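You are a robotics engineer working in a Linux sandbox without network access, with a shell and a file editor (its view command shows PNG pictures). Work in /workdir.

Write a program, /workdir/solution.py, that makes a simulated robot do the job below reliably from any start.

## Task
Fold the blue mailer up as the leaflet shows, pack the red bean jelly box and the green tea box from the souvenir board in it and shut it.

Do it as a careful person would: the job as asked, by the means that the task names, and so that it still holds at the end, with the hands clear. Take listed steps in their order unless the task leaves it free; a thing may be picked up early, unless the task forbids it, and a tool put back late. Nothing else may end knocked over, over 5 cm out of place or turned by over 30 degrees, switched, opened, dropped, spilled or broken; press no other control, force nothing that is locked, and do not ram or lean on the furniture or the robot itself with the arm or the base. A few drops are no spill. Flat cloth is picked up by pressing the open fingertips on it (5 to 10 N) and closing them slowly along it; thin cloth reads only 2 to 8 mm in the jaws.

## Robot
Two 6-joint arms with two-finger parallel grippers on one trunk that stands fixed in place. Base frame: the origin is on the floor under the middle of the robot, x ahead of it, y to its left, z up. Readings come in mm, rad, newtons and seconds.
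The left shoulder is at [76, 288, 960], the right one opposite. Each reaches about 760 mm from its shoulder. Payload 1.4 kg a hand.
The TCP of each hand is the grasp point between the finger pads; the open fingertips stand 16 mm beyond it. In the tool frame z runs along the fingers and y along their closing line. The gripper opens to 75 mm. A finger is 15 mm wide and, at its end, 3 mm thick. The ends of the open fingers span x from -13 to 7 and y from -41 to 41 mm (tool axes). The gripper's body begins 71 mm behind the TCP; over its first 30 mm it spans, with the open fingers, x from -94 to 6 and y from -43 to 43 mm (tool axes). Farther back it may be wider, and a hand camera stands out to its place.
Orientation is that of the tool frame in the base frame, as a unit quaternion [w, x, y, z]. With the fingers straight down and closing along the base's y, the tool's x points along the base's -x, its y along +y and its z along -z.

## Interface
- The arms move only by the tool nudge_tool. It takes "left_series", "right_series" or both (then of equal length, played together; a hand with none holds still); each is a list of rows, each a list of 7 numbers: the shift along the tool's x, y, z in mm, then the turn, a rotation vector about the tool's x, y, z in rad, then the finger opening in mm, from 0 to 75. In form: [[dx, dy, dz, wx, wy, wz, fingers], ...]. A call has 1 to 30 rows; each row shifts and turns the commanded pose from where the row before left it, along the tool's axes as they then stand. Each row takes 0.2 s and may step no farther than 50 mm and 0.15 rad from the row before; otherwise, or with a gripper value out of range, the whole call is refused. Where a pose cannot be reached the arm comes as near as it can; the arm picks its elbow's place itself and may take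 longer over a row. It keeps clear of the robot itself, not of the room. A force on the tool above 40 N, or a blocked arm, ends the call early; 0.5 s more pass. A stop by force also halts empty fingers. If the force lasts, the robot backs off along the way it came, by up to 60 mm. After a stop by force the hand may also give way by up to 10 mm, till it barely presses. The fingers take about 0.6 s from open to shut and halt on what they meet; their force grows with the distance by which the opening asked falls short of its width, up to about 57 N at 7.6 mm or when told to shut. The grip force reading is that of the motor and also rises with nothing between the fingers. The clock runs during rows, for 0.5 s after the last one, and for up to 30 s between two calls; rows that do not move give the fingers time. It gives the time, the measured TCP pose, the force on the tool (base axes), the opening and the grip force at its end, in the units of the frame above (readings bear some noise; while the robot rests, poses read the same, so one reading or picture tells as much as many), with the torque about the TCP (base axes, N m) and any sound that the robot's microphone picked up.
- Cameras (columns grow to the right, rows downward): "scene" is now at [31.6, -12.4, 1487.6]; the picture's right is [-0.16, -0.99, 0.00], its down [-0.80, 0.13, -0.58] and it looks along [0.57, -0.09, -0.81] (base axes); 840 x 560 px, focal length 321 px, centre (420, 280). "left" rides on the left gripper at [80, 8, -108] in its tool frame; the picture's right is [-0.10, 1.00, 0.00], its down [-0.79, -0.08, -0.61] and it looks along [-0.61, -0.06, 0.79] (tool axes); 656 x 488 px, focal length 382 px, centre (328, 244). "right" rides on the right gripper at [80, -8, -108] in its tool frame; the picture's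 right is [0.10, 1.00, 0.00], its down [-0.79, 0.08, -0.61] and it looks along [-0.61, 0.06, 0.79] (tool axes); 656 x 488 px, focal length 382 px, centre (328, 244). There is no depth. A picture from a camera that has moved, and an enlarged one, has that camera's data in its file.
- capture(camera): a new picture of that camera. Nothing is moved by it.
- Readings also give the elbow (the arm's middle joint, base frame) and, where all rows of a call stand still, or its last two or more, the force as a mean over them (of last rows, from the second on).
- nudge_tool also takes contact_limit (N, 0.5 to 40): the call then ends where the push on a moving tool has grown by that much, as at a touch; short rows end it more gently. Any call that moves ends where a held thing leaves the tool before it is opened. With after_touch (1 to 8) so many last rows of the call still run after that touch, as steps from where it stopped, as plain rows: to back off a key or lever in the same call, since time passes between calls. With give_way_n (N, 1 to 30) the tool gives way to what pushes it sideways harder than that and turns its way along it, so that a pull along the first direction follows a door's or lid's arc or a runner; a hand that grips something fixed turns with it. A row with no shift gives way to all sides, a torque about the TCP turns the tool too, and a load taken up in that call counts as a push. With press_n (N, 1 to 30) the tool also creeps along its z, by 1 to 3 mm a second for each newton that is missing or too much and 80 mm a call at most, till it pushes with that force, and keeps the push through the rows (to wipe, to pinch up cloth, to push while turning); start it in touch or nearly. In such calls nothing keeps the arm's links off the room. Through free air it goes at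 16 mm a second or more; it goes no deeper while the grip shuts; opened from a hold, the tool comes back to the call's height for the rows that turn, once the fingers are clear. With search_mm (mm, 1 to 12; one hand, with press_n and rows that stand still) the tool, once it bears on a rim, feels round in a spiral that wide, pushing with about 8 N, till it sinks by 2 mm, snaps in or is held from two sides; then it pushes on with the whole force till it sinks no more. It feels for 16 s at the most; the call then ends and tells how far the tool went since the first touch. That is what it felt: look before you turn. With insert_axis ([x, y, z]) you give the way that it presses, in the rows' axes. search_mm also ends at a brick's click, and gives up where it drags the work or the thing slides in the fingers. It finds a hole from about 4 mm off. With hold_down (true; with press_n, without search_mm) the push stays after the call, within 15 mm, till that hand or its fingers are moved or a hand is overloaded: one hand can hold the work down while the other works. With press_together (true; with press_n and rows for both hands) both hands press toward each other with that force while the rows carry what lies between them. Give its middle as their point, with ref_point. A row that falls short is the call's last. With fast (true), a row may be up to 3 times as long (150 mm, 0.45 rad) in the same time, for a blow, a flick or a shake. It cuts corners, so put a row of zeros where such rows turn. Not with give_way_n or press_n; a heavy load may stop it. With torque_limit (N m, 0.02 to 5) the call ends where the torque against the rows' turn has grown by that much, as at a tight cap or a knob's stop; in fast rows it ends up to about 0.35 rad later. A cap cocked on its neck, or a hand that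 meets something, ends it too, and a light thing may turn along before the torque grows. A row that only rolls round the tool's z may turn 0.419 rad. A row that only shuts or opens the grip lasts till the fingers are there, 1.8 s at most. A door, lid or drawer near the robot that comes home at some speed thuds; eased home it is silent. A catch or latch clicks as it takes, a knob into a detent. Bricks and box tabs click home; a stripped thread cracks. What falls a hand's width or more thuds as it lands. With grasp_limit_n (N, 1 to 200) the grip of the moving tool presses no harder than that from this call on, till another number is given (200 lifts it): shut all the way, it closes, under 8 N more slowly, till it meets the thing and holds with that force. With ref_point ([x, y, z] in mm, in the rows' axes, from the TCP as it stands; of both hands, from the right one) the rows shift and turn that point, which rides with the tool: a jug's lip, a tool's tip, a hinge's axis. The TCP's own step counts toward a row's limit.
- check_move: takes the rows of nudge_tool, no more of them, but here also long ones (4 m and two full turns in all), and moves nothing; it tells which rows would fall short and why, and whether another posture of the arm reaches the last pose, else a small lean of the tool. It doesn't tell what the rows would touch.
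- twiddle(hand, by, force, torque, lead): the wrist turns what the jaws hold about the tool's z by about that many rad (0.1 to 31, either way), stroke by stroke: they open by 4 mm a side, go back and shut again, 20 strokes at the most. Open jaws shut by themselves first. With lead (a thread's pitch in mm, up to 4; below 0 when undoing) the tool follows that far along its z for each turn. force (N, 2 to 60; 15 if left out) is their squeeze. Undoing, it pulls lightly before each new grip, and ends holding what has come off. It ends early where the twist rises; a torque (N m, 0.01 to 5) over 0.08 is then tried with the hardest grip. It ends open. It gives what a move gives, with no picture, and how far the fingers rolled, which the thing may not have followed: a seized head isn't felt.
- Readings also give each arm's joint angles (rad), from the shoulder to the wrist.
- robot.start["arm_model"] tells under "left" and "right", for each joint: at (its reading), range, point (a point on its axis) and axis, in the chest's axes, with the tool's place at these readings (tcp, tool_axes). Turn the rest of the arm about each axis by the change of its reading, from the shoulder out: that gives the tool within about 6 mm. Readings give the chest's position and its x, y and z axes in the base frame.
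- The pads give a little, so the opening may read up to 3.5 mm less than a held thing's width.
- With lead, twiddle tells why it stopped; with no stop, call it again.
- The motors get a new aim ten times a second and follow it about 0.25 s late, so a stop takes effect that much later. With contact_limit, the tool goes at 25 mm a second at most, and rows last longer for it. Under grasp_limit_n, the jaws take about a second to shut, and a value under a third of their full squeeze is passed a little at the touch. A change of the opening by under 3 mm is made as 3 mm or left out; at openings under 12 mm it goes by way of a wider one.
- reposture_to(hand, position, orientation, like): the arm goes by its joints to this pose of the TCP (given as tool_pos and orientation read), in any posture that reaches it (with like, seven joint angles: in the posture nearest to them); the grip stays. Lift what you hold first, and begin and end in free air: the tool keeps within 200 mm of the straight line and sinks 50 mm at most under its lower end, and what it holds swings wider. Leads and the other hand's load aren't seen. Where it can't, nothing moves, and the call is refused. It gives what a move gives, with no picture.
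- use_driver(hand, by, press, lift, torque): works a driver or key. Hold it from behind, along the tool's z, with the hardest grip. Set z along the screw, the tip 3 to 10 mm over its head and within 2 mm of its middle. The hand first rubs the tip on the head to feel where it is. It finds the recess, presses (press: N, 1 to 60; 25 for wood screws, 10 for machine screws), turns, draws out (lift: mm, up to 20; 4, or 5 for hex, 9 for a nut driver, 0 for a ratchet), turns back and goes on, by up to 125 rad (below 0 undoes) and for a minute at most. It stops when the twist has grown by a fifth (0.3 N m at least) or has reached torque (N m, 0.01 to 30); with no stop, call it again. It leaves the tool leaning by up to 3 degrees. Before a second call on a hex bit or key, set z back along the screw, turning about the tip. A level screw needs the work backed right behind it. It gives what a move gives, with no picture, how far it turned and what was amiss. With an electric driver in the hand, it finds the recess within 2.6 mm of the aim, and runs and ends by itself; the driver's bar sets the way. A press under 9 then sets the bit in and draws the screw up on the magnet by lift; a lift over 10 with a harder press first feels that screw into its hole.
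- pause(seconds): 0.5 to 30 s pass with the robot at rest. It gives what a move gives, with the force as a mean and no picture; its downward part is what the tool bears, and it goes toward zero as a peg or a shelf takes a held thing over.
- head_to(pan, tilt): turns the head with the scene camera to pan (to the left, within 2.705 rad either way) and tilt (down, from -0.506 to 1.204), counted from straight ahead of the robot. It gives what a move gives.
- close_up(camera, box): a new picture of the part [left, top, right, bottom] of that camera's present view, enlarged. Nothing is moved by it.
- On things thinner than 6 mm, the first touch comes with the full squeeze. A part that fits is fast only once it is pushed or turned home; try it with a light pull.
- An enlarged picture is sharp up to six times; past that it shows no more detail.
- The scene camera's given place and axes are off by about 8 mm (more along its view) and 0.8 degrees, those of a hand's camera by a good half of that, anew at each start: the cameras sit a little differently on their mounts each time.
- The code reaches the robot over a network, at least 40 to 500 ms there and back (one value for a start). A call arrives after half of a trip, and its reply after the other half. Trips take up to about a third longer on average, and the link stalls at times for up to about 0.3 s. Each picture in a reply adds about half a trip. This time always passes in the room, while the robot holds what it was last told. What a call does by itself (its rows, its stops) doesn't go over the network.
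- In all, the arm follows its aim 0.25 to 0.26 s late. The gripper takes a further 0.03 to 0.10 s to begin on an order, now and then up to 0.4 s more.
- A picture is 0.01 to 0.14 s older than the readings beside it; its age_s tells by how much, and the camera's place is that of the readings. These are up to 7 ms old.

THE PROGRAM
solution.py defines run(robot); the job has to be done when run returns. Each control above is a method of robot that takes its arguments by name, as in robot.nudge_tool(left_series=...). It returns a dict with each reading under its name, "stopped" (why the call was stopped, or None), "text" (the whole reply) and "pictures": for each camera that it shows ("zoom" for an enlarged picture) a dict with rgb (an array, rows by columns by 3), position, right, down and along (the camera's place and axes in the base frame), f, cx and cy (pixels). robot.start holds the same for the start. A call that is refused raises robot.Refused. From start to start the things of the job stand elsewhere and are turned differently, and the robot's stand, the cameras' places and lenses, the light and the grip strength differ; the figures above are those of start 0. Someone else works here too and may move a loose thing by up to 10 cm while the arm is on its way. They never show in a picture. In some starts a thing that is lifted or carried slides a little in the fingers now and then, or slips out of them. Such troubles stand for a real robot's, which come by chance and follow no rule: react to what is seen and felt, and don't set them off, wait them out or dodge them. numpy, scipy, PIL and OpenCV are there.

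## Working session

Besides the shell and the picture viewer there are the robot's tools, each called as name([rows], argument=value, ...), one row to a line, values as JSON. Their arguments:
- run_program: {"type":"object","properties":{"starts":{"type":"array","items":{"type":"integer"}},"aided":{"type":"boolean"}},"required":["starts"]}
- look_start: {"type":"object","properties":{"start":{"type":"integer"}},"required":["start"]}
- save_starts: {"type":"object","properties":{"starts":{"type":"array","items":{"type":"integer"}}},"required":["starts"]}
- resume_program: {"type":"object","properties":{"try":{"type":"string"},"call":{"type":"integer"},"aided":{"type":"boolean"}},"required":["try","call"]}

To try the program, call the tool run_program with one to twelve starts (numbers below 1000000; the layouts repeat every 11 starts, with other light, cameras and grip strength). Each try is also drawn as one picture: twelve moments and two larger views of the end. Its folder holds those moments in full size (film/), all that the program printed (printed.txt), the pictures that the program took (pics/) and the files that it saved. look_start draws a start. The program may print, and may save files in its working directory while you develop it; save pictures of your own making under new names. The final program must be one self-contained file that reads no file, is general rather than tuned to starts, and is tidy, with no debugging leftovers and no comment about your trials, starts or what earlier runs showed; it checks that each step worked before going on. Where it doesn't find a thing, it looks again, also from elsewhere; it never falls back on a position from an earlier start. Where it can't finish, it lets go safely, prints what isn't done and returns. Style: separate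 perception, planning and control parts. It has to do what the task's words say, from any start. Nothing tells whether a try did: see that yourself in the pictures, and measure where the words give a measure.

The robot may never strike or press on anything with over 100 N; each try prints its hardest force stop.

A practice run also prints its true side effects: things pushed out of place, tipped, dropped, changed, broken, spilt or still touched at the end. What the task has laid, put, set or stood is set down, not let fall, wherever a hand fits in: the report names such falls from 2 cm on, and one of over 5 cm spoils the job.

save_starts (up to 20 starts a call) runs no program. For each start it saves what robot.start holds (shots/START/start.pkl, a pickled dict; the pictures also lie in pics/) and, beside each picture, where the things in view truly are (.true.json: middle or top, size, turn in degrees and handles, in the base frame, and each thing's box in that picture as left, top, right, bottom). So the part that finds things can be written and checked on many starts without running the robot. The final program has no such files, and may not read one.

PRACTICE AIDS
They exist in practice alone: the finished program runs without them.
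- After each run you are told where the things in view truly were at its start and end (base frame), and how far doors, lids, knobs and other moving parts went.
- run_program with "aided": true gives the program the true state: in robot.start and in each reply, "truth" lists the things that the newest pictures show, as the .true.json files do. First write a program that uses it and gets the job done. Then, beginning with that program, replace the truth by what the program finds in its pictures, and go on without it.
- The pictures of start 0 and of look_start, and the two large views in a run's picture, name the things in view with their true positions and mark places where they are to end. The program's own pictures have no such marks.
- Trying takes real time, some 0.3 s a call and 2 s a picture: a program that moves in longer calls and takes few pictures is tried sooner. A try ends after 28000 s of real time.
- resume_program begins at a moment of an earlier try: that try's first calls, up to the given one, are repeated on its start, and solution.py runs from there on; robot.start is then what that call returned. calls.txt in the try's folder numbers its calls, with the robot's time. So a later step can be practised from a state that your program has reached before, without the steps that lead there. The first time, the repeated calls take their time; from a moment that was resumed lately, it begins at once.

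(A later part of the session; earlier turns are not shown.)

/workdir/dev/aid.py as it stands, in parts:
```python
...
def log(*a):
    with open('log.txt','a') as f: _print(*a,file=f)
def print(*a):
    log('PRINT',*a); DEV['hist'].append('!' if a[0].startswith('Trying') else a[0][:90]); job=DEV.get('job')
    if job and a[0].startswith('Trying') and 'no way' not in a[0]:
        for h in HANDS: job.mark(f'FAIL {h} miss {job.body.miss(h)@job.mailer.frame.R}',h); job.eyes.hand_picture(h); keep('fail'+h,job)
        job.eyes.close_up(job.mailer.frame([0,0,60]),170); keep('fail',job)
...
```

```bash
cd /workdir && sed -n 272,358p src/70_job.py; cat dev/aid.py
```

```text
    def with_holder(self, m, route, stops, spots, force=12):
        """Adds the other hand, pressing on one of the spots (x, y, cost), to a route."""
        if not math.isfinite(route.cost):
            return route
        solid, card = arm_solid(self.body.arms[route.hand], route.aims), swept(stops)
        holds = [self.room.press(self.body.arms[OTHER[route.hand]], m.frame([x, y, 73 if abs(x) == 90 else CARD + 4]), force, card, solid) for x, y, _ in spots]
        costs = [hold.cost + spot[2] for hold, spot in zip(holds, spots)]
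        return route._replace(cost=route.cost + min(costs), hold=holds[np.argmin(costs)].aims)

    def poke_routes(self, m, stops, spots, force=12):
        return [self.with_holder(m, self.room.route(arm, stops), stops, spots, force) for arm in self.body.arms.values()]

    def hold_for(self, route):
        """Holds the mailer for a route; returns the working hand and its aims."""
        _, hand, aims, hold = route
        self.holder = OTHER[hand]
        if len(hold) == 1:
            self.hands.reach(OTHER[hand], hold[0], self.mailer, exactly=True)
        else:
            self.take(OTHER[hand], hold)
            self.body.move({OTHER[hand]: hold[3:4]})
            self.mailer = self.mailer.bent({"front": UPRIGHT})
        self.parting = hold[4:]
        drift = self.body.miss(OTHER[hand]) * (X + Y)
        self.mailer = self.mailer.moved(self.mailer.frame.shifted(drift))
        self.mark("drift %s" % self.mailer.frame.p)
        return hand, [aim._replace(pose=aim.pose.shifted(drift)) for aim in aims]

    def begin(self, route):
        hand, aims = self.hold_for(route)
        self.hands.reach(hand, aims[0], self.mailer)
        self.body.settle(hand)
        return hand, aims

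    def end(self, hand, angles):
        self.mailer = mailer = self.mailer.bent(angles)
        self.hands.leave(hand, mailer)
        if self.parting:
            self.body.relax(OTHER[hand])
            self.body.move({OTHER[hand]: [Aim(grip=self.parting[0].grip), Aim(), *self.parting]}, step=10)
        self.hands.leave(OTHER[hand], mailer)

    def sweep_routes(self, m, name, to, rest):
        now, r = m.angles[name], LENGTH[name] - 10
        way, up = np.sign(to - now), np.sign(m.crease(name).R[2, 0])
        stops = [poke(m, name, -14 * up, now, radius, way * 14) for radius in (r + 25, r)]
        stops += [poke(m, name, up * np.interp(angle, (0, 90), (-13, -6)), angle, r, way * 5, way * strength(name) / r)
                  for angle in np.linspace(now + way * 8, to, 2 + int(abs(to - now) / 25))]
        stops += [poke(m, name, 0, angle, r, way * under) for angle, under in (((to + rest) / 2, 8), (rest, 18))]
        return self.poke_routes(m, stops, [(-PANELS[name].outward[0] * x, 0, x / 100) for x in (0, 30, 60)], 15)

    def sweep(self, route, name, _, rest):
        """A fingertip sweeps an ear or a wing round, past the angle at which it is to rest."""
        body = self.body
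        hand, aims = self.begin(route)
        for aim in aims[1:-2]:
            body.follow(hand, [aim], within=4)
            self.mark("s", hand, name)
        body.pause(8)
        body.move({hand: aims[-2:]}, step=10)
        self.end(hand, {name: rest})

    def raise_routes(self, m, side):
        outer, routes = "outer" + SUFFIX[side], []
        for y in (-35,):
            along = -y * side
            stops = [poke(m, outer, along, 16, radius, radius * math.tan(math.radians(16)) - 8) for radius in (150, 114)]
            stops += [poke(m, outer, along, angle, 120, 5, 1) for angle in (16, 35, 55, 75, 95)]
            stops += [poke(m, outer, along, angle, 120, under) for angle, under in ((75, 8), (52, 16))]
            routes += [self.with_front_held(m, self.room.route(arm, stops), stops, side, 22) for arm in self.body.arms.values()]
        return routes

    def raise_side(self, route, side):
        """One hand tips the mailer up by its front wall, so that a fingertip of the other gets under a side wall to raise it."""
        m, body = self.mailer, self.body
        hand, aims = self.hold_for(route)
        self.hands.reach(hand, aims[0], self.mailer)
        body.settle(hand)
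        down = body.drives[OTHER[hand]].pose
        body.move({OTHER[hand]: [Aim(push=NO_PUSH), Aim(down.shifted(m.frame.R @ [0, 4, 30]))]}, step=8)
        body.settle(OTHER[hand], 3, 4, 25)
        self.mark("lifted", hand, "outer" + SUFFIX[side], pic=True)
        body.follow(hand, aims[1:2])
        body.move({hand: aims[2:3], OTHER[hand]: [Aim(down), Aim(push=-Z * 8)]}, step=6)
        self.mark("under", hand, "outer" + SUFFIX[side])
        body.move({hand: aims[3:-2]}, step=12)
        self.mark("up", hand, "outer" + SUFFIX[side])


# ---- dev helpers
import pickle, sys, os, types, time, glob, traceback
np.set_printoptions(precision=1, suppress=True, linewidth=200)
TRUTH={}; FRESH=[]; DEV=dict(G=Frame(),cap=2600,marks=True,hist=[],t0=time.time()); LAST={}
SHORT={'front wall':'front','back wall':'back','lid':'lid','tuck flap':'tuck'}
for w,s in (('left','L'),('right','R')):
    SHORT.update({w+' front ear':'fear'+s,w+' back ear':'bear'+s,w+' outer wall':'outer'+s,w+' wall top':'top'+s,w+' inner wall':'inner'+s,w+' lid wing':'wing'+s})
_print=print
def log(*a):
    with open('log.txt','a') as f: _print(*a,file=f)
def print(*a):
    log('PRINT',*a); DEV['hist'].append('!' if a[0].startswith('Trying') else a[0][:90]); job=DEV.get('job')
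    if job and a[0].startswith('Trying') and 'no way' not in a[0]:
        for h in HANDS: job.mark(f'FAIL {h} miss {job.body.miss(h)@job.mailer.frame.R}',h); job.eyes.hand_picture(h); keep('fail'+h,job)
        job.eyes.close_up(job.mailer.frame([0,0,60]),170); keep('fail',job)
class Halt(BaseException): pass
class Counted:
    def __init__(s,robot,n=0): s._r=robot; s.n=n; s.start=robot.start; s.Refused=robot.Refused; s.see(robot.start)
    def see(s,r):
        if r.get('truth'):
            FRESH[:]=[t['name'].replace('blue mailer ','') for t in r['truth']]
            for n,t in zip(FRESH,r['truth']): TRUTH[n]=t
        s.t=max([s.__dict__.get('t',0)]+[v for k,v in r.items() if k.startswith('time') and isinstance(v,float)])
        if s.n==2: log({k:str(v)[:30] for k,v in r.items() if 'left' not in k and 'right' not in k})
    def __getattr__(s,k):
        f=getattr(s._r,k)
        def g(**kw):
            try: r=f(**kw)
            except s.Refused as e: log('  REFUSED',s.n,k,str(e)[:200]); raise
            s.n+=1; s.see(r)
            for key in r:
                if 'out of reach' in key: log('  SHORT',s.n,key,str(r[key])[:160])
            if r.get('heard'): log('  SOUND',s.n,r['heard'])
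            if r.get('stopped'): log('  STOP',s.n,str(r['stopped'])[:90])
            return r
        return g
def which_start(): return int(os.getcwd().rsplit('start',1)[1].split('_')[0])
def yaw_of(F): return math.degrees(math.atan2(F.R[1,0],F.R[0,0]))
def truth_mailer():
    t=TRUTH['blue mailer']; M=Frame(np.array(t['centre'])-[0,0,1.5],turn(Z,t['yaw']))
    A=[(SHORT[n],TRUTH[n]) for n in FRESH if n in SHORT and PANELS[SHORT[n]].parent=='floor']
    if len(A)>1:
        a=np.array([PANELS[n].hinge for n,_ in A]+[(0,0)]); w=np.array([p['pivot'][:2] for _,p in A]+[t['centre'][:2]])
        za=(a-a.mean(0))@[1,1j]; zw=(w-w.mean(0))@[1,1j]; R=turn(Z,np.degrees(np.angle((zw*za.conj()).sum())))
        M=Frame([*(w.mean(0)-R[:2,:2]@a.mean(0)),M.p[2]],R)
    return Mailer(DEV['G']@M,{SHORT[n]:TRUTH[n]['now'] for n in TRUTH if n in SHORT})
def true_good(n):
    t=TRUTH[n]; return Good(n,DEV['G']@Frame(np.array(t['centre'])-Z*t['size'][2]/2,turn(Z,t['yaw'])),t['size'])
def state(tag):
    t=TRUTH['blue mailer']; now={SHORT[n]:TRUTH[n]['now'] for n in FRESH if n in SHORT}
    now.update(x=t['centre'][0],y=t['centre'][1],yaw=t['yaw'],tilt=t.get('tilt',0))
    for n in GOODS:
        if n in TRUTH: now.update({n[0]+k:v for k,v in zip('xyzwt',[*TRUTH[n]['centre'],TRUTH[n]['yaw'],TRUTH[n].get('tilt',0)])})
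    ch={k:v for k,v in now.items() if abs(v-LAST.get(k,0))>1.4}; LAST.update(ch)
    log(tag,' '.join(f"{k}={v:.0f}" for k,v in sorted(ch.items())))
def _mark(self,tag,hand=None,name=None,pic=False):
    b=self.body; r=b.robot
    if tag.startswith('STEP'):
        log(tag,f'#{r.n} t={r.t:.0f}'); w=tag[5:].split(':')[0].split(); DEV['hist'].append(w[0][:4]+'-'+(w[-1] if w[-1] not in('wall','box','flap','in','upright') else w[2][:5])); return
    if not hand: return log(' ',tag)
    tag=f"  {tag} #{r.n} {self.mailer.frame.local(b.pose(hand)(TIP)).round().astype(int)} g{b.opening(hand):.0f}/{b.reply[hand+'_grasp_force']:.0f} F{np.linalg.norm(b.reply[hand+'_force']):.0f},{np.linalg.norm(b.reply[OTHER[hand]+'_force']):.0f}"
    if not (DEV['marks'] or 'FAIL' in tag) or not TRUTH: return log(tag)
    r.capture(camera=hand); seen=set(FRESH)
    if pic: self.eyes.close_up(self.mailer.frame([0,0,60]),170)
    elif name and not any(SHORT.get(n)==name for n in seen): r.capture(camera='scene')
    FRESH[:]=seen|set(FRESH)
    state(tag)
Skills.mark=_mark
_slide=Skills.slide
def _s(self,way):
    log(f'  SLIDE {way[-1].p[:2]} {yaw_of(way[-1]):.0f} via {way[9].p[:2].round()} {yaw_of(way[9]):.0f}'); DEV['hist'][-1]='~'; return _slide(self,way)
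Skills.slide=_s
_settle=Body.settle
def _se(self,hand,within=1.5,rounds=4,most=14):
    seq=[]
    for _ in range(rounds):
        seq.append(self.miss(hand).round().astype(int)); _settle(self,hand,within,1,math.inf)
    d=self.drives[hand]
    if rounds==4 and np.linalg.norm(self.miss(hand))>7: log('  UNSETTLED',hand,*seq,self.miss(hand).round().astype(int),'trim',np.degrees(d.trim),'lag',np.degrees(d.command-self.joints(hand)),'q',np.degrees(d.q).round())
    _settle(self,hand,within,0,most)
Body.settle=_se
_pinit=Picture.__init__
def _pi(self,shot): _pinit(self,shot); DEV['pic']=(self,shot['rgb'])
Picture.__init__=_pi
def packed():
    pic,raw=DEV['pic']; return dict(p=pic.camera.p,R=pic.camera.R,f=pic.f,centre=pic.centre,hidden=cv2.imencode('.png',pic.hidden)[1],png=cv2.imencode('.png',raw)[1])
def flat(m): return (m.frame.p.copy(),m.frame.R,dict(m.angles))
def keep(kind,job,**more):
    n=job.body.robot.n
    pickle.dump(dict(pic=packed(),n=n,true=flat(truth_mailer()) if TRUTH else None,seen=flat(job.mailer),fresh=[SHORT.get(x,x) for x in FRESH],latched=set(job.latched),
        goods={g:(true_good(g).frame.p,true_good(g).frame.R,true_good(g).size) for g in GOODS if g in TRUTH},last=DEV['hist'][-1:],outline=job.room.outline)|more,open(f'{kind}_{n:04d}.pkl','wb'))
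def wrap(cls,name,after):
    f=getattr(cls,name)
    def g(self,*a): r=f(self,*a); after(self,r,*a); return r
    setattr(cls,name,g)
SAW={}
def _vm(self,r,likely,frame):
    m,share=r; keep('look',DEV['job'],guess=flat(likely[0].moved(frame)),seen=flat(m))
    now=dict(m.angles,x=m.frame.p[0],y=m.frame.p[1],yaw=yaw_of(m.frame)); ch={k:v for k,v in now.items() if abs(v-SAW.get(k,0))>2.5}; SAW.update(ch); err=''
    if TRUTH:
        T=truth_mailer(); e=np.r_[T.frame.local(m.frame.p)[:2],np.degrees(to_rotvec(m.frame.R@T.frame.R.T)[2]),[m.angles[n]-T.angles[n] for n in NAMES[1:]]]
        err=' '.join(f"{n}{v:+.0f}" for n,v in zip(['x','y','yaw']+NAMES[1:],e) if abs(v)>{'x':2.5,'y':2.5,'yaw':1,'top':15,'inn':15}.get(n[:3],6) and (n in('x','y','yaw') or n in [SHORT.get(x) for x in FRESH]))
    log(f'SAW #{self.body.robot.n} {share:.2f}',' '.join(f"{k}={v:.0f}" for k,v in sorted(ch.items())),'ERR '*bool(err)+err)
wrap(Eyes,'view_of_mailer',_vm)
def _fg(self,g,name,*a):
    keep('goods',DEV['job']); log('GOOD',name[:3],g and (g.frame.p[:2],round(yaw_of(g.frame)),g.size),'err',g and name in TRUTH and g.frame.p-true_good(name).frame.p)
wrap(Eyes,'find_good',_fg)
def _uh(self,r,hand,g): keep('under',DEV['job'],good=(g.name,g.frame.p,g.frame.R,g.size),ok=r)
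wrap(Eyes,'is_under_hand',_uh)
wrap(Job,'look',lambda self,r:checkpoint(self))
def _mod():
    m=types.ModuleType(__name__); m.__dict__.update(globals()); sys.modules['<run_path>']=m
def checkpoint(job):
    _mod(); r=job.body.robot; job.body.robot=None; job.body.reply={k:v for k,v in job.body.reply.items() if k!='pictures'}; rgb=job.eyes.whole.rgb; job.eyes.whole.rgb=None
    pickle.dump((job,TRUTH,DEV['G']),open(f'ck_{r.n}.pkl','wb')); job.body.robot=r; job.eyes.whole.rgb=rgb
    if r.t>DEV['cap']: raise Halt
def resume(robot,run,n):
    _mod(); job,T,DEV['G']=pickle.load(open(glob.glob(f'/workdir/runs/{run}*/ck_{n}.pkl')[0],'rb')); job.body.robot=Counted(robot,n); DEV['job']=job
    if robot.start.get('truth'): TRUTH.update(T|TRUTH)
    return job
_ready=get_ready
def get_ready(eyes,hands):
    M=truth_mailer().frame if TRUTH else None
    job=DEV['job']=_ready(eyes,hands)
    if M:
        M2=truth_mailer().frame; DEV['G']=job.mailer.frame@M2.inverse(); log('READY',job.mailer.frame.p-M2.p,M2.p-M.p,round(yaw_of(DEV['G']),2),eyes.body.robot.t)
    return job
_main=run
def run(robot): _main(Counted(robot))
```

```bash
cd /workdir && cat src/50_control.py src/60_hands.py src/20_mailer.py
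```

```text
# ---------------------------------------------------------------------------
# Control
# ---------------------------------------------------------------------------
class Drive:
    """Turns aims of one hand into rows, leading each soft joint by its friction and by the wanted push."""

    def __init__(self, arm, reply):
        self.arm = arm
        self.grip = float(np.clip(reply[arm.hand + "_grip_width"], 0, 75))
        self.anchor(reply)

    def anchor(self, reply):
        self.q = self.arm.joints(reply)
        self.command = self.q.copy()
        self.heading = np.zeros(6)
        self.trim = np.zeros(6)
        self.push, self.at = NO_PUSH, TIP

    @property
    def pose(self):
        return self.arm.true_pose(self.q, self.arm.give(self.q, 0))

    def lead(self, q, grip, push, at):
        """The joint command under which the arm comes to q and exerts the push."""
        arm = self.arm
        self.heading = np.clip(self.heading + (q - self.q) / 0.002, -1, 1)
        self.q, self.grip, self.push, self.at = q, grip, push, at
        return q + (arm.FRICTION + arm.BACKLASH) * self.heading + self.trim + arm.push_torques(q, push, at) / arm.STIFFNESS

    def rows_needed(self, command):
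        step = self.arm.read_pose(self.command).inverse() @ self.arm.read_pose(command)
        return max(1, math.ceil(np.linalg.norm(step.p) / 46), math.ceil(np.linalg.norm(to_rotvec(step.R)) / 0.14))

    def rows_to(self, command, count):
        poses = [self.arm.read_pose(q) for q in np.linspace(self.command, command, count + 1)]
        self.command = command
        steps = [a.inverse() @ b for a, b in zip(poses, poses[1:])]
        return [[*step.p, *to_rotvec(step.R), self.grip] for step in steps]


class Body:
    """Moves the arms to true poses and keeps the latest readings."""

    def __init__(self, robot):
        self.robot = robot
        self.reply = robot.start
        self.clicked = False
        self.adrift = set()
        self.arms = {hand: Arm(hand) for hand in HANDS}
        self.drives = {hand: Drive(self.arms[hand], robot.start) for hand in HANDS}

    def note(self, reply):
        if "left_joint angles" in reply:
            self.reply = reply
        if "click" in reply.get("heard", ""):
            self.clicked = True
        return reply

    def joints(self, hand):
        return self.arms[hand].joints(self.reply)

    def give(self, hand):
        q = self.joints(hand)
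        return self.arms[hand].give(q, np.tanh((self.drives[hand].command - q) / 0.003))

    def pose(self, hand):
        return self.arms[hand].true_pose(self.joints(hand), self.give(hand))

    def opening(self, hand):
        return self.reply[hand + "_grip_width"]

    def _solve(self, hand, pose):
        q, margin = self.arms[hand].solve(pose)
        if margin < 0.01:
            raise Trouble("a pose is out of the %s arm's reach" % hand)
        return q

    def _track(self, aims, step, by_joints):
        """Per hand, the joint angles, opening and push of each row; the hands pass their aims together."""
        state = {hand: Aim(d.pose, d.grip, d.push, d.at) for hand, d in self.drives.items() if hand in aims}
        track = {hand: [] for hand in aims}
        for k in range(max(map(len, aims.values()))):
            legs = {}
            for hand, old in state.items():
                new = aims[hand][min(k, len(aims[hand]) - 1)]
                state[hand] = Aim(*(a if b is None else b for a, b in zip(old, new)))
                legs[hand] = (old, state[hand])
            ends = {hand: [self.arms[hand].solve(a.pose)[0], self._solve(hand, b.pose)] for hand, (a, b) in legs.items()}
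            count = 1
            for hand, (a, b) in legs.items():
                length = max(np.linalg.norm(b.pose.p - a.pose.p), 300 * np.linalg.norm(to_rotvec(a.pose.R.T @ b.pose.R)))
                if by_joints:
                    way = [self.arms[hand].read_pose(q) for q in np.linspace(*ends[hand], 9)]
                    length = 8 * max(max(np.linalg.norm(u.p - v.p), 300 * np.linalg.norm(to_rotvec(u.R.T @ v.R)))
                                     for u, v in zip(way, way[1:]))
                count = max(count, math.ceil(length / step), math.ceil(np.linalg.norm(np.subtract(b.push, a.push)) / 4))
            for share in np.arange(1, count + 1) / count:
                for hand, (a, b) in legs.items():
                    q0, q1 = ends[hand]
                    q = q0 + (q1 - q0) * share if by_joints else self._solve(hand, a.pose.towards(b.pose, share))
                    track[hand].append((q, b.grip, a.push + np.subtract(b.push, a.push) * share, b.at))
        return track

    def _play(self, track, **options):
        """Sends the track in calls. A call that ends because the card left the jaws goes on from there."""
        done, total = 0, max(map(len, track.values()))
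        while done < total:
            rows, origins = {hand: [] for hand in track}, []
            while done < total and len(origins) < 26:
                commands = {hand: self.drives[hand].lead(*track[hand][done]) for hand in track}
                count = max(self.drives[hand].rows_needed(command) for hand, command in commands.items())
                for hand, command in commands.items():
                    rows[hand] += self.drives[hand].rows_to(command, count)
                origins += [done] * count
                done += 1
            try:
                reply = self.note(self.robot.nudge_tool(**{hand + "_series": rows[hand] for hand in rows}, **options))
            except self.robot.Refused as refusal:
                self.adrift.update(rows)
                raise Trouble("a move was refused: %s" % refusal) from refusal
            if reply["stopped"]:
                for hand, drive in self.drives.items():
                    if hand not in track and drive.push.any():
                        track[hand] = [(drive.q, drive.grip, drive.push, drive.at)] * total
                    drive.anchor(reply)
                row = re.search(r"row (\d+)", reply["stopped"])
                if "left the tool" not in reply["stopped"] or not row:
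                    self.adrift.update(HANDS)
                    raise Trouble("a move ended early: " + reply["stopped"])
                done = origins[min(int(row[1]), len(origins)) - 1]
            for key in (key for key in reply if "out of reach" in key):
                short = [hand for hand in HANDS if hand in key]
                self.adrift.update(short)
                for hand in short:
                    self.arms[hand].barred.append(self.joints(hand))
                lack = max(map(float, re.findall(r"short by ([\d.]+) mm", str(reply[key]))), default=math.inf)
                if lack > 12 or any(np.linalg.norm(self.miss(hand)) > 30 for hand in short):
                    raise Trouble("%s: %s" % (key, reply[key]))

    def anchor(self, hand):
        """After a move that fell short, sets the robot's command to where the hand is, so that it is known again."""
        if hand in self.adrift:
            position, orientation, joints = (self.reply[hand + key] for key in ("_tool_pos", "_orientation", "_joint angles"))
            self.drives[hand].anchor(self.reply)
            with suppress(self.robot.Refused):
                self.note(self.robot.reposture_to(hand=hand, position=position, orientation=orientation, like=joints))
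                self.adrift.remove(hand)

    def check_command(self, hand):
        """In free air, the joints trail their command by no more than their friction."""
        if np.any(np.abs(self.drives[hand].command - self.joints(hand)) > Arm.FRICTION + 0.012):
            self.adrift.add(hand)
        self.anchor(hand)

    def move(self, aims, step=25, wait=0, by_joints=False, **options):
        """Takes each hand through its list of aims, at most `step` mm a row, then rests for `wait` rows."""
        track = self._track(aims, step, by_joints)
        self._play({hand: rows + rows[-1:] * wait for hand, rows in track.items()}, **options)

    def press(self, hand, push, most=33):
        """Builds up a push as far as the force reading allows; returns the share of it that is on."""
        for share in (0.6, 0.74, 0.87, 1):
            self.move({hand: [Aim(push=push * share)]})
            if np.linalg.norm(self.reply[hand + "_force"]) * (1 + 0.13 / share) > most:
                break
        return share

    def pause(self, seconds):
        self.note(self.robot.pause(seconds=seconds))

    def miss(self, hand):
        """How far the fingertips are from their aim."""
        return self.pose(hand)(TIP) - self.drives[hand].pose(TIP)

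    def settle(self, hand, within=1.5, rounds=4, most=14):
        """In free air or against a light load, takes out what the joints still lack."""
        drive = self.drives[hand]
        for _ in range(rounds):
            if np.linalg.norm(self.miss(hand)) < within:
                break
            lack = drive.q + drive.arm.give(drive.q, 0) - self.joints(hand) - self.give(hand)
            drive.heading = np.clip(drive.heading + np.clip(lack / 0.004, -0.7, 0.7), -1, 1)
            drive.trim = np.clip(drive.trim + 0.7 * lack, -0.04, 0.04)
            self._play({hand: [(drive.q, drive.grip, drive.push, drive.at)]})
        if np.linalg.norm(self.miss(hand)) > most:
            raise Trouble("the %s hand is held up" % hand)

    def follow(self, hand, aims, step=10, within=3):
        """Goes from aim to aim against a light load, and makes sure of each."""
        for aim in aims:
            self.move({hand: [aim]}, step=step)
            self.settle(hand, within, 2, within + 12)

    def relax(self, hand):
        """The hand stays where it is, and stops pushing."""
        self.anchor(hand)
        drive = self.drives[hand]
        drive.q, drive.heading, drive.trim = self.joints(hand), np.zeros(6), np.zeros(6)
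        self._play({hand: [(drive.q, drive.grip, NO_PUSH, drive.at)]})


OTHER = dict(zip(HANDS, HANDS[::-1]))


class Hands:
    """Takes the hands to and from their work round what is in the way."""

    def __init__(self, body, room):
        self.body, self.room = body, room

    def solid(self, hand):
        """The other arm as it stands."""
        drive = self.body.drives[OTHER[hand]]
        return arm_solid(drive.arm, [Aim(drive.pose, drive.grip, drive.push, drive.at)])

    def travel(self, hand, pose, grip, mailer):
        self.body.check_command(hand)
        drive = self.body.drives[hand]
        drive.trim = np.zeros(6)
        way = self.room.way(drive.arm, drive.pose, pose, min(grip, drive.grip), mailer.card(), self.solid(hand))
        first = drive.arm.true_pose((drive.q + drive.arm.solve(way[0])[0]) / 2, drive.arm.give(drive.q, 0))
        self.body.move({hand: [Aim(first, None, NO_PUSH)] + [Aim(pose, grip) for pose in way]}, step=35, by_joints=True)

    def carry(self, hand, pose, load, mailer):
        drive = self.body.drives[hand]
        drive.trim = np.zeros(6)
        _, way = self.room.carry_way(drive.arm, drive.pose, pose, mailer.card(), self.solid(hand), load)
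        if not way:
            raise Trouble("the %s arm has no free way for its load" % hand)
        self.body.move({hand: [Aim(pose) for pose in way]})
        self.body.settle(hand)

    def standoff(self, hand, pose, grip, mailer):
        return self.room.standoff(self.body.arms[hand], pose, grip, mailer.card(), self.solid(hand))

    def reach(self, hand, aim, mailer, exactly=False):
        """Comes to an aim; the last bit is straight and slow."""
        off = self.standoff(hand, aim.pose, aim.grip, mailer)
        self.travel(hand, off, aim.grip, mailer)
        if exactly:
            self.body.move({hand: [Aim(aim.pose.towards(off, 0.25))]}, step=12)
            self.body.settle(hand)
        self.body.move({hand: [aim._replace(push=NO_PUSH), aim]}, step=4 if exactly else 10)

    def leave(self, hand, mailer):
        drive = self.body.drives[hand]
        self.body.move({hand: [Aim(None, None, NO_PUSH), Aim(self.standoff(hand, drive.pose, drive.grip, mailer))]}, step=12)

    def park(self, hand, mailer):
        arm = self.body.arms[hand]
        pose = arm.true_pose(np.array([0.7 * arm.side, 0.1, 1.7, 1.2, 0, 0]))
        if np.linalg.norm(self.body.drives[hand].pose.p - pose.p) > 10:
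            self.travel(hand, pose, self.body.drives[hand].grip, mailer)
# ---------------------------------------------------------------------------
# The mailer's cut. Its frame: origin on the table under the middle of the
# floor panel, y towards the lid. Side +1 is the right one (x > 0).
# ---------------------------------------------------------------------------
CARD = 3.0
SPRING = 13.0
RAISED = 14.0
HANDLES = {"front": 0, "tuck": 6, "wingL": 14, "wingR": 14, "fearL": 20, "fearR": 20}        # with what each costs to raise
SIDES = (1, -1)
SUFFIX = {1: "R", -1: "L"}
Panel = namedtuple("Panel", "parent hinge outward outline")
Card = namedtuple("Card", "points sheets")          # the mailer as an obstacle: points on it, and its panels' frames


def _cut():
    def mirrored(points):
        return [(-x, y) for x, y in points][::-1]

    corner = [(56 + 22 * math.cos(a), 269 + 22 * math.sin(a)) for a in np.linspace(0, math.pi / 2, 5)]
    notch = [(-11 * math.cos(a), -122 + 11 * math.sin(a)) for a in np.linspace(0, math.pi, 7)]
    ear = [(90.5, 60), (139, 60), (142.7, 64), (142.7, 104), (118, 118), (90.5, 120)]
    wing = [(83, 125), (93, 127), (103, 131.5), (113, 139.5), (124, 151.5), (138.4, 171), (138.4, 206), (83, 225.5)]
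    cut = {
        "floor": Panel(None, (0, 0), (0, 1), [(-93.4, -56.5), (93.4, -56.5), (93.4, 56.5), (-93.4, 56.5)]),
        "front": Panel("floor", (0, -56.5), (0, -1), [(-90.5, -122), *notch, (90.5, -122), (90.5, -56.5), (-90.5, -56.5)]),
        "back": Panel("floor", (0, 56.5), (0, 1), [(-90.5, 56.5), (90.5, 56.5), (90.5, 122), (-90.5, 122)]),
        "lid": Panel("back", (0, 121.5), (0, 1), [(-83, 122), (83, 122), (83, 232.3), (-83, 232.3)]),
        "tuck": Panel("lid", (0, 231), (0, 1), [(-78, 232.3), (78, 232.3), *corner, *mirrored(corner)]),
    }
    for side in SIDES:
        s = SUFFIX[side]
        for name, parent, (x, y), outline in (
                ("fear", "front", (89.7, -84), [(x, -y) for x, y in ear][::-1]),
                ("bear", "back", (89.7, 84), ear),
                ("outer", "floor", (93.4, 0), [(93.4, -58), (159, -58), (159, 58), (93.4, 58)]),
                ("top", "outer" + s, (158.2, 0), [(159, -54.2), (164.9, -54), (164.9, 54), (159, 54.2)]),
                ("inner", "top" + s, (164.9, 0), [(164.9, -54), (228.5, -51.2), (228.5, 51.2), (164.9, 54)]),
                ("wing", "lid", (82, 188), wing)):
            cut[name + s] = Panel(parent, (side * x, y), (side, 0), outline if side > 0 else mirrored(outline))
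    return cut


PANELS = _cut()
NAMES = list(PANELS)
OUTLINES = {name: np.c_[panel.outline, np.zeros(len(panel.outline))] for name, panel in PANELS.items()}
LENGTH = {name: max(np.subtract(panel.outline, panel.hinge) @ panel.outward) for name, panel in PANELS.items()}
SLOTS = [[(side * 86.4 + dx, y + dy) for dx, dy in ((-2.3, -12), (-2.3, 12), (2.3, 12), (2.3, -12))]
         for side in SIDES for y in (30, -30)]


def inside(outline, points):
    a = np.asarray(outline, float)[:, None]
    b = np.roll(a, -1, 0)
    x, y = points[None, :, 0], points[None, :, 1]
    crossing = (b[..., 0] - a[..., 0]) * (y - a[..., 1]) / (b[..., 1] - a[..., 1] + 1e-12) + a[..., 0]
    return (((a[..., 1] > y) != (b[..., 1] > y)) & (x < crossing)).sum(0) % 2 == 1


def _edge_samples(step=5.0):
    """Rows of: panel, x, y, outward normal x, y, whether another panel joins there."""
    rows = []
    for k, (name, panel) in enumerate(PANELS.items()):
        for ring in [panel.outline] + (SLOTS if name == "floor" else []):
            for a, b in zip(np.array(ring), np.roll(ring, -1, 0)):
                count = max(1, round(np.linalg.norm(b - a) / step))
                normal = unit([b[1] - a[1], a[0] - b[0]])
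                points = a + np.outer((np.arange(count) + 0.5) / count, b - a)
                joined = np.any([inside(p.outline, points + 0.8 * normal) for p in PANELS.values()], 0)
                rows += [(k, *p, *normal, j and ring is panel.outline) for p, j in zip(points, joined)]
    return np.array(rows)


EDGES = _edge_samples()


def _surface_samples(step=14.0):
    samples = {}
    for k, (name, panel) in enumerate(PANELS.items()):
        low, high = np.min(panel.outline, 0), np.max(panel.outline, 0)
        grid = np.mgrid[low[0] + step:high[0] - 5:step, low[1] + step:high[1] - 5:step].reshape(2, -1).T
        points = np.vstack([grid[inside(panel.outline, grid)], EDGES[EDGES[:, 0] == k, 1:3][::2]])
        samples[name] = np.c_[points, np.zeros(len(points))]
    return samples


SURFACES = _surface_samples()


def rest_angle(top):
    """Where a crease comes to rest after it has been bent this far."""
    return 0.6 * (top - 13)


def strength(name):
    """The moment (N mm) under which a crease gives way; it has bent by SPRING degrees by then."""
    return 1.1 * np.ptp(np.array(PANELS[name].outline) @ np.abs(PANELS[name].outward[::-1]))


class Mailer:
    """The mailer as it stands: its frame and the angle of each crease (0 is flat)."""

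    def __init__(self, frame, angles=None):
        self.frame = frame
        self.angles = {name: 0.0 for name in NAMES[1:]} | (angles or {})
        self.panels = {"floor": frame @ Frame([0, 0, CARD / 2])}      # a panel's own z is 0 inside the card
        for name in NAMES[1:]:
            parent, hinge, outward, _ = PANELS[name]
            R = turn([outward[1], -outward[0], 0], self.angles[name])
            self.panels[name] = self.panels[parent] @ Frame().turned(R, np.array([*hinge, 0]))

    def bent(self, angles):
        return Mailer(self.frame, self.angles | angles)

    def loaded(self, name, point, force):
        """The shape while a force on a panel strains the free creases that carry it."""
        angles = {}
        while (name := PANELS[name].parent) != "floor":
            crease = self.crease(name)
            if name == "lid" or self.angles["outerL"] < 80 and self.angles["outerR"] < 80:
                angles[name] = self.angles[name] + SPRING * cross(point - crease.p, force) @ crease.R[:, 0] / strength(name)
        return self.bent(angles)

    def moved(self, frame):
        return Mailer(frame, self.angles)

    def handles(self):
        """The flaps that stand up far enough from a flat panel to be pinched."""
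        return [name for name in HANDLES if self.angles[name] > RAISED and self.crease(name).R[2, 2] > 0.99]

    def holds(self, point):
        return inside(PANELS["floor"].outline, self.frame.local([point]))[0]

    def outlines(self):
        return [frame(OUTLINES[name]) for name, frame in self.panels.items()]

    def screens(self, eye, point):
        """The outlines of the panels whose planes pass between an eye and a point."""
        return [frame(OUTLINES[name]) for name, frame in self.panels.items() if frame.local(eye)[2] * frame.local(point)[2] < 0]

    def card(self, without=()):
        sheets = {name: frame for name, frame in self.panels.items() if name not in without}
        return Card(np.vstack([frame(SURFACES[name]) for name, frame in sheets.items()]), sheets)

    def crease(self, name):
        """A crease's frame: its panel turns about x, and lies along y while it is flat."""
        parent, hinge, outward, _ = PANELS[name]
        return self.panels[parent] @ Frame([*hinge, 0], axes_from(Z, y=np.array([*outward, 0.0])))

    def around(self, name, along, radius, angle, under=0.0):
        """The point at a radius and angle from a crease, `along` it, and `under` a panel standing at that angle."""
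        return self.crease(name)(np.multiply.outer(along, X) + turn(X, angle) @ [0, radius, -under])
```

```bash
cd /workdir && for r in 085 086 087 088; do for d in runs/${r}_start*; do echo "== $d: $(grep -E ' N 1[0-9][0-9]' $d/log.txt | grep -i front | head -3 | cut -c1-60 | tr '\n' '|')"; done; done | cut -c1-220 | head -60
```

```text
== runs/085_start33: 
== runs/085_start34: 
== runs/085_start35: 
== runs/085_start36: 
== runs/085_start37: 
== runs/085_start38: 
== runs/085_start39: 
== runs/085_start40: 
== runs/085_start41: 
== runs/085_start42: 
== runs/085_start43: 
== runs/086_start44: 
== runs/086_start45: 
== runs/086_start46: 
== runs/086_start47: 
== runs/086_start48: 
== runs/086_start49: 
== runs/086_start50: 
== runs/086_start51: 
== runs/086_start52: 
== runs/086_start53: 
== runs/086_start54: 
== runs/086_start62: 
== runs/087_start55: 
== runs/087_start56: 
== runs/087_start57: 
== runs/087_start58: 
== runs/087_start59: 
== runs/087_start60: 
== runs/087_start61: 
== runs/087_start63: 
== runs/087_start64: 
== runs/087_start65: 
== runs/087_start67: 
== runs/087_start73: 
== runs/088_start66: 
== runs/088_start68: 
== runs/088_start69: 
== runs/088_start70: 
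== runs/088_start71: 
== runs/088_start72: 
== runs/088_start74: 
== runs/088_start75: 
== runs/088_start76: 
== runs/088_start83: 
== runs/088_start84: 
== runs/088_start95: 
```

```bash
cd /workdir && cat > dev/ob.py <<'E'
import glob,re,sys
for d in sorted(glob.glob('runs/08[6-9]_start*')+glob.glob('runs/09*_start*')):
    try: L=open(d+'/log.txt').read().splitlines()
    except: continue
    saw={}
    for i,l in enumerate(L):
        if l.startswith('SAW'):
            for k,v in re.findall(r'(\w+)=(-?\d+)',l.split('ERR')[0]): saw[k]=int(v)
        m=re.match(r'STEP fold up the (\w+) wall',l)
        if m and 'SLIDE' not in L[i+1]:
            w=m[1]; seq=[]
            for l2 in L[i+1:]:
                if l2.startswith('SAW'): break
                mm=re.match(r'\s+(\d+) N (\d+) ',l2)
                if mm: seq.append(f'{mm[1]}:{mm[2]}')
            if w==sys.argv[1]: print(d[5:].replace('start',''),w,saw.get(w),'ears',saw.get(w[0]+'earL',0),saw.get(w[0]+'earR',0),' '.join(seq[:7]),'->',re.findall(w+r'=(\d+)',l2))
E
python dev/ob.py front; grep -n "" runs/088_start95/log.txt | cut -c1-170 | tail -60
```

```text
086_44 front 22 ears 0 -3 8:128 10:129 13:134 16:139 18:143 19:144 19:144 -> ['77']
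086_45 front 31 ears 0 -3 8:130 10:131 13:136 16:142 18:144 19:147 19:147 -> ['78']
086_46 front 25 ears 0 -3 8:129 10:131 13:137 16:141 18:144 19:145 19:145 -> ['78']
086_47 front 30 ears 0 0 8:128 10:131 13:138 16:142 18:143 19:145 19:146 -> ['81']
086_48 front 31 ears 0 0 8:141 10:144 13:147 13:147 13:148 12:148 11:148 -> ['84']
086_49 front 30 ears 0 -3 8:134 10:140 13:143 16:145 18:147 17:148 17:148 -> ['80']
086_50 front 36 ears 0 0 8:129 10:130 13:133 16:135 18:141 19:142 19:142 -> ['77']
086_51 front 25 ears 35 -3 8:132 10:134 13:136 16:140 18:143 19:146 19:146 -> ['79']
086_52 front 22 ears 25 -3 8:132 10:134 13:143 16:145 17:147 17:147 17:147 -> ['79']
086_53 front 37 ears 1 -2 8:129 10:131 13:135 16:141 18:143 19:143 19:143 -> ['78']
086_54 front 33 ears 0 -3 8:127 10:131 13:135 16:140 18:143 19:144 19:145 -> ['78']
086_62 front 25 ears 36 0 8:130 10:138 13:142 16:144 18:146 19:149 17:149 -> ['81']
087_55 front 41 ears 0 -3 8:138 10:139 13:141 16:143 18:146 19:147 19:148 -> ['82']
087_56 front 33 ears 0 -3 8:129 10:130 13:134 16:141 18:143 19:145 19:145 -> ['78']
087_57 front 20 ears 0 -4 8:128 10:133 13:141 16:143 18:145 19:147 19:147 -> ['79']
087_58 front 32 ears 0 0 8:130 10:132 13:136 16:141 18:144 19:147 19:147 -> ['80']
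087_59 front 35 ears 0 -3 8:129 10:132 13:140 16:142 18:144 19:146 19:147 -> ['80']
087_60 front 30 ears 0 -3 8:131 10:139 13:142 16:144 18:146 19:148 18:148 -> ['81']
087_61 front 23 ears 1 -3  -> []
087_61 front 23 ears 1 -3  -> ['18']
087_61 front 18 ears 1 -3  -> []
087_61 front 18 ears 1 -3 8:134 10:134 13:135 16:136 18:139 19:140 19:140 -> ['73']
087_61 front 61 ears 1 1 8:127 10:130 13:133 16:139 18:141 19:146 19:146 -> ['79']
087_63 front 20 ears 25 0 8:133 10:134 13:141 16:143 18:145 19:147 19:148 -> ['79']
087_64 front 28 ears 0 0 8:130 10:132 13:138 16:143 18:147 18:147 18:147 -> ['79']
087_65 front 20 ears 0 -3  -> []
087_65 front 20 ears 0 -3 8:134 10:143 13:144 16:147 16:148 15:147 15:147 -> ['80']
087_67 front 33 ears 0 -2 8:129 10:129 13:132 16:132 18:143 19:145 19:145 -> ['79']
087_73 front 20 ears 36 -3 8:122 10:123 13:154 9:153 5:152 1:150 -> ['129']
088_66 front 40 ears 0 -3 8:132 10:138 13:140 16:142 18:146 19:146 19:147 -> ['82']
088_68 front 19 ears 0 -2 8:128 10:135 13:140 16:143 18:146 19:148 18:148 -> ['82']
088_69 front 34 ears 0 0 8:129 10:131 13:135 16:141 18:144 19:144 19:144 -> ['82']
088_70 front 31 ears 0 -2 8:134 10:139 13:140 16:144 18:147 18:147 18:147 -> ['80']
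088_71 front 27 ears 0 -3 8:125 10:128 13:133 16:140 18:141 19:144 19:144 -> ['79']
088_72 front 33 ears 0 -3 8:125 10:126 13:133 16:135 18:139 19:140 19:141 -> ['80']
088_74 front 22 ears 23 -3 8:129 10:132 13:134 16:141 18:142 19:144 19:145 -> ['79']
088_75 front 37 ears 0 -2 8:129 10:130 13:137 16:141 18:144 19:146 19:147 -> ['79']
088_76 front 32 ears 0 -3 8:129 10:130 13:135 16:140 18:142 19:144 19:145 -> ['79']
088_83 front 37 ears 1 -3 8:125 10:129 13:135 16:139 18:142 19:144 19:145 -> ['80']
088_84 front 19 ears 13 -3 8:130 10:131 13:136 16:141 18:146 19:147 19:148 -> ['78']
088_95 front 23 ears 9 28 8:119 10:121 13:124 16:136 18:147 18:148 17:151 -> ['124']
1:{'stopped': 'None', 'text': 'time_s: 4.6\nleft_tool_pos: [28', 'time_s': '4.6', 'chest position': '[-0.1, -0.1, 960.0]', 'chest axes': '[[1.0, 0.0, 0.0], [0.0, 1.0, 0',
2:READY [4.5 4.1 4. ] [0. 0. 0.] 0.2 96.8
3:GOOD red (array([410.3, -79.9]), 68, array([80.6, 32.7, 20.5])) err [ 1.2  0.4 -1. ]
4:GOOD gre (array([ 496.8, -115.2]), 68, array([76.2, 41.2, 20.9])) err [ 0.6 -0.3 -1. ]
5:SAW #64 0.80 fearR=3 x=496 y=363 yaw=-76 
6:STEP raise the flap fearL: left 0.0 0.0 #64 t=97
7:  grip #77 [-114  -89   -2] g58/12 F22,5
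8:  roll #78 [-103  -86   18] g51/0 F21,4
9:SAW #83 0.82 fearL=12 y=359 
10:STEP raise the flap fearR: left 0.0 0.0 #83 t=130
11:  grip #95 [112 -86  -3] g58/15 F22,4
12:  roll #96 [103 -85  17] g52/1 F23,5
13:SAW #101 0.85 fearR=23 
14:STEP raise the flap front: left inf inf #101 t=163
15:  SLIDE [435. 180.] -28 via [466. 269.] -52
16:  taken #106 [115 -75  25] g2/60 F1,1
17:  there #109 [286 -77  35] g2/60 F10,1
18:SAW #115 0.87 fearR=31 front=4 x=420 y=185 yaw=-30 
19:STEP raise the flap front: left 0.0 0.0 #115 t=195
20:  grip #127 [ 54 -86  -5] g68/12 F24,4
21:  roll #128 [ 56 -76  20] g62/6 F19,4
22:SAW #133 0.86 fearL=9 front=23 
23:STEP raise the flap tuck: left 0.0 0.0 #133 t=229
24:  grip #146 [-41 259  -3] g64/10 F21,5
25:  roll #147 [-44 248  19] g58/3 F20,4
26:SAW #152 0.89 tuck=19 
27:STEP lift the lid: left 5.8 5.8 #152 t=263
28:  drift [419.2 187.5 743.5]
29:  taken #164 [  8 248  48] g2/60 F10,14
30:  half #165 [  5 165 206] g2/60 F10,14
31:  up #166 [  6 -85 176] g2/60 F8,12
32:  held #168 [  6 -83 175] g2/60 F6,11
33:SAW #176 0.94 back=72 fearR=28 tuck=6 
34:STEP fold up the front wall: left 5.8 5.8 #176 t=326
35:  pinch #183 [ 56 -81  38] g2/60 F6,3
36:  turned #184 [ 60 -29  54] g2/61 F10,2
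37:  8 N 119 #186 [ 60 -27  49] g4/10 F13,2
38:  10 N 121 #187 [ 60 -26  48] g4/10 F16,3
39:  13 N 124 #188 [ 60 -26  43] g4/8 F15,2
40:  16 N 136 #189 [ 55 -23  30] g4/6 F12,3
41:  18 N 147 #190 [ 50 -22  22] g4/6 F12,3
42:  18 N 148 #191 [ 50 -23  20] g4/5 F11,3
43:  17 N 151 #192 [ 50 -23  18] g4/5 F10,2
44:  13 N 152 #193 [ 49 -23  18] g3/4 F9,3
45:  9 N 151 #194 [ 48 -22  18] g3/5 F4,3
46:  press #194 [ 48 -22  18] g3/5 F4,3
47:SAW #199 0.00 back=78 bearL=-5 bearR=115 fearL=17 fearR=31 front=124 innerL=127 innerR=90 lid=29 outerL=51 topL=127 topR=89 tuck=24 wingL=-11 wingR=124 x=502 y=210 yaw
48:SAW #200 0.10 bearL=15 bearR=-34 fearL=43 fearR=28 front=75 innerL=1 innerR=0 lid=86 outerL=63 topL=1 topR=0 tuck=3 wingR=-1 x=443 yaw=35 ERR x-9 y+36 yaw+80 front+9 b
49:SAW #204 0.00 back=102 bearL=74 bearR=-0 fearL=7 fearR=-6 front=61 innerL=5 lid=0 outerL=75 topL=5 wingL=55 wingR=55 y=249 yaw=-37 ERR x-37 y+65 yaw+8 back+38 bearL+74
50:SAW #205 0.12 back=73 bearL=9 bearR=-32 fearL=40 fearR=28 front=80 innerL=1 lid=87 outerL=63 topL=1 tuck=18 wingL=-9 wingR=-13 x=450 y=199 yaw=38 ERR x+3 y+34 yaw+83 f
51:SAW #209 0.13 back=84 bearL=-26 bearR=-0 fearL=1 fearR=22 front=68 innerL=-5 innerR=84 lid=4 outerL=77 outerR=33 topL=-5 topR=84 wingL=-33 wingR=125 x=456 y=177 yaw=-2
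52:SAW #213 0.00 back=104 bearL=69 fearL=6 fearR=-2 front=61 innerL=1 innerR=0 outerR=0 topL=1 topR=0 tuck=-1 wingL=31 wingR=62 x=460 y=252 yaw=-45 ERR x-28 y+79 back+40 
53:SAW #214 0.10 back=85 bearL=-10 bearR=47 fearR=-30 front=69 innerR=63 lid=8 outerL=67 topR=62 tuck=13 wingL=-28 wingR=-28 x=466 y=206 yaw=-16 ERR x+9 y+50 yaw+29 back+
54:SAW #215 0.00 back=69 bearL=18 bearR=-30 fearL=1 fearR=28 front=107 innerR=0 lid=90 topR=0 tuck=20 wingL=-12 wingR=-1 x=457 y=192 yaw=42 ERR x+12 y+34 yaw+87 front+41 
55:SAW #219 0.00 back=109 bearL=-3 bearR=24 fearL=4 front=126 innerL=121 innerR=50 lid=1 outerR=4 topL=121 topR=50 tuck=-3 wingL=19 wingR=121 x=486 y=217 yaw=-45 ERR x+15
56:PRINT Gave up (the mailer was lost from sight): the mailer is not folded up, the red bean jelly box is not packed, the green tea box is not packed, the lid is not shut
```

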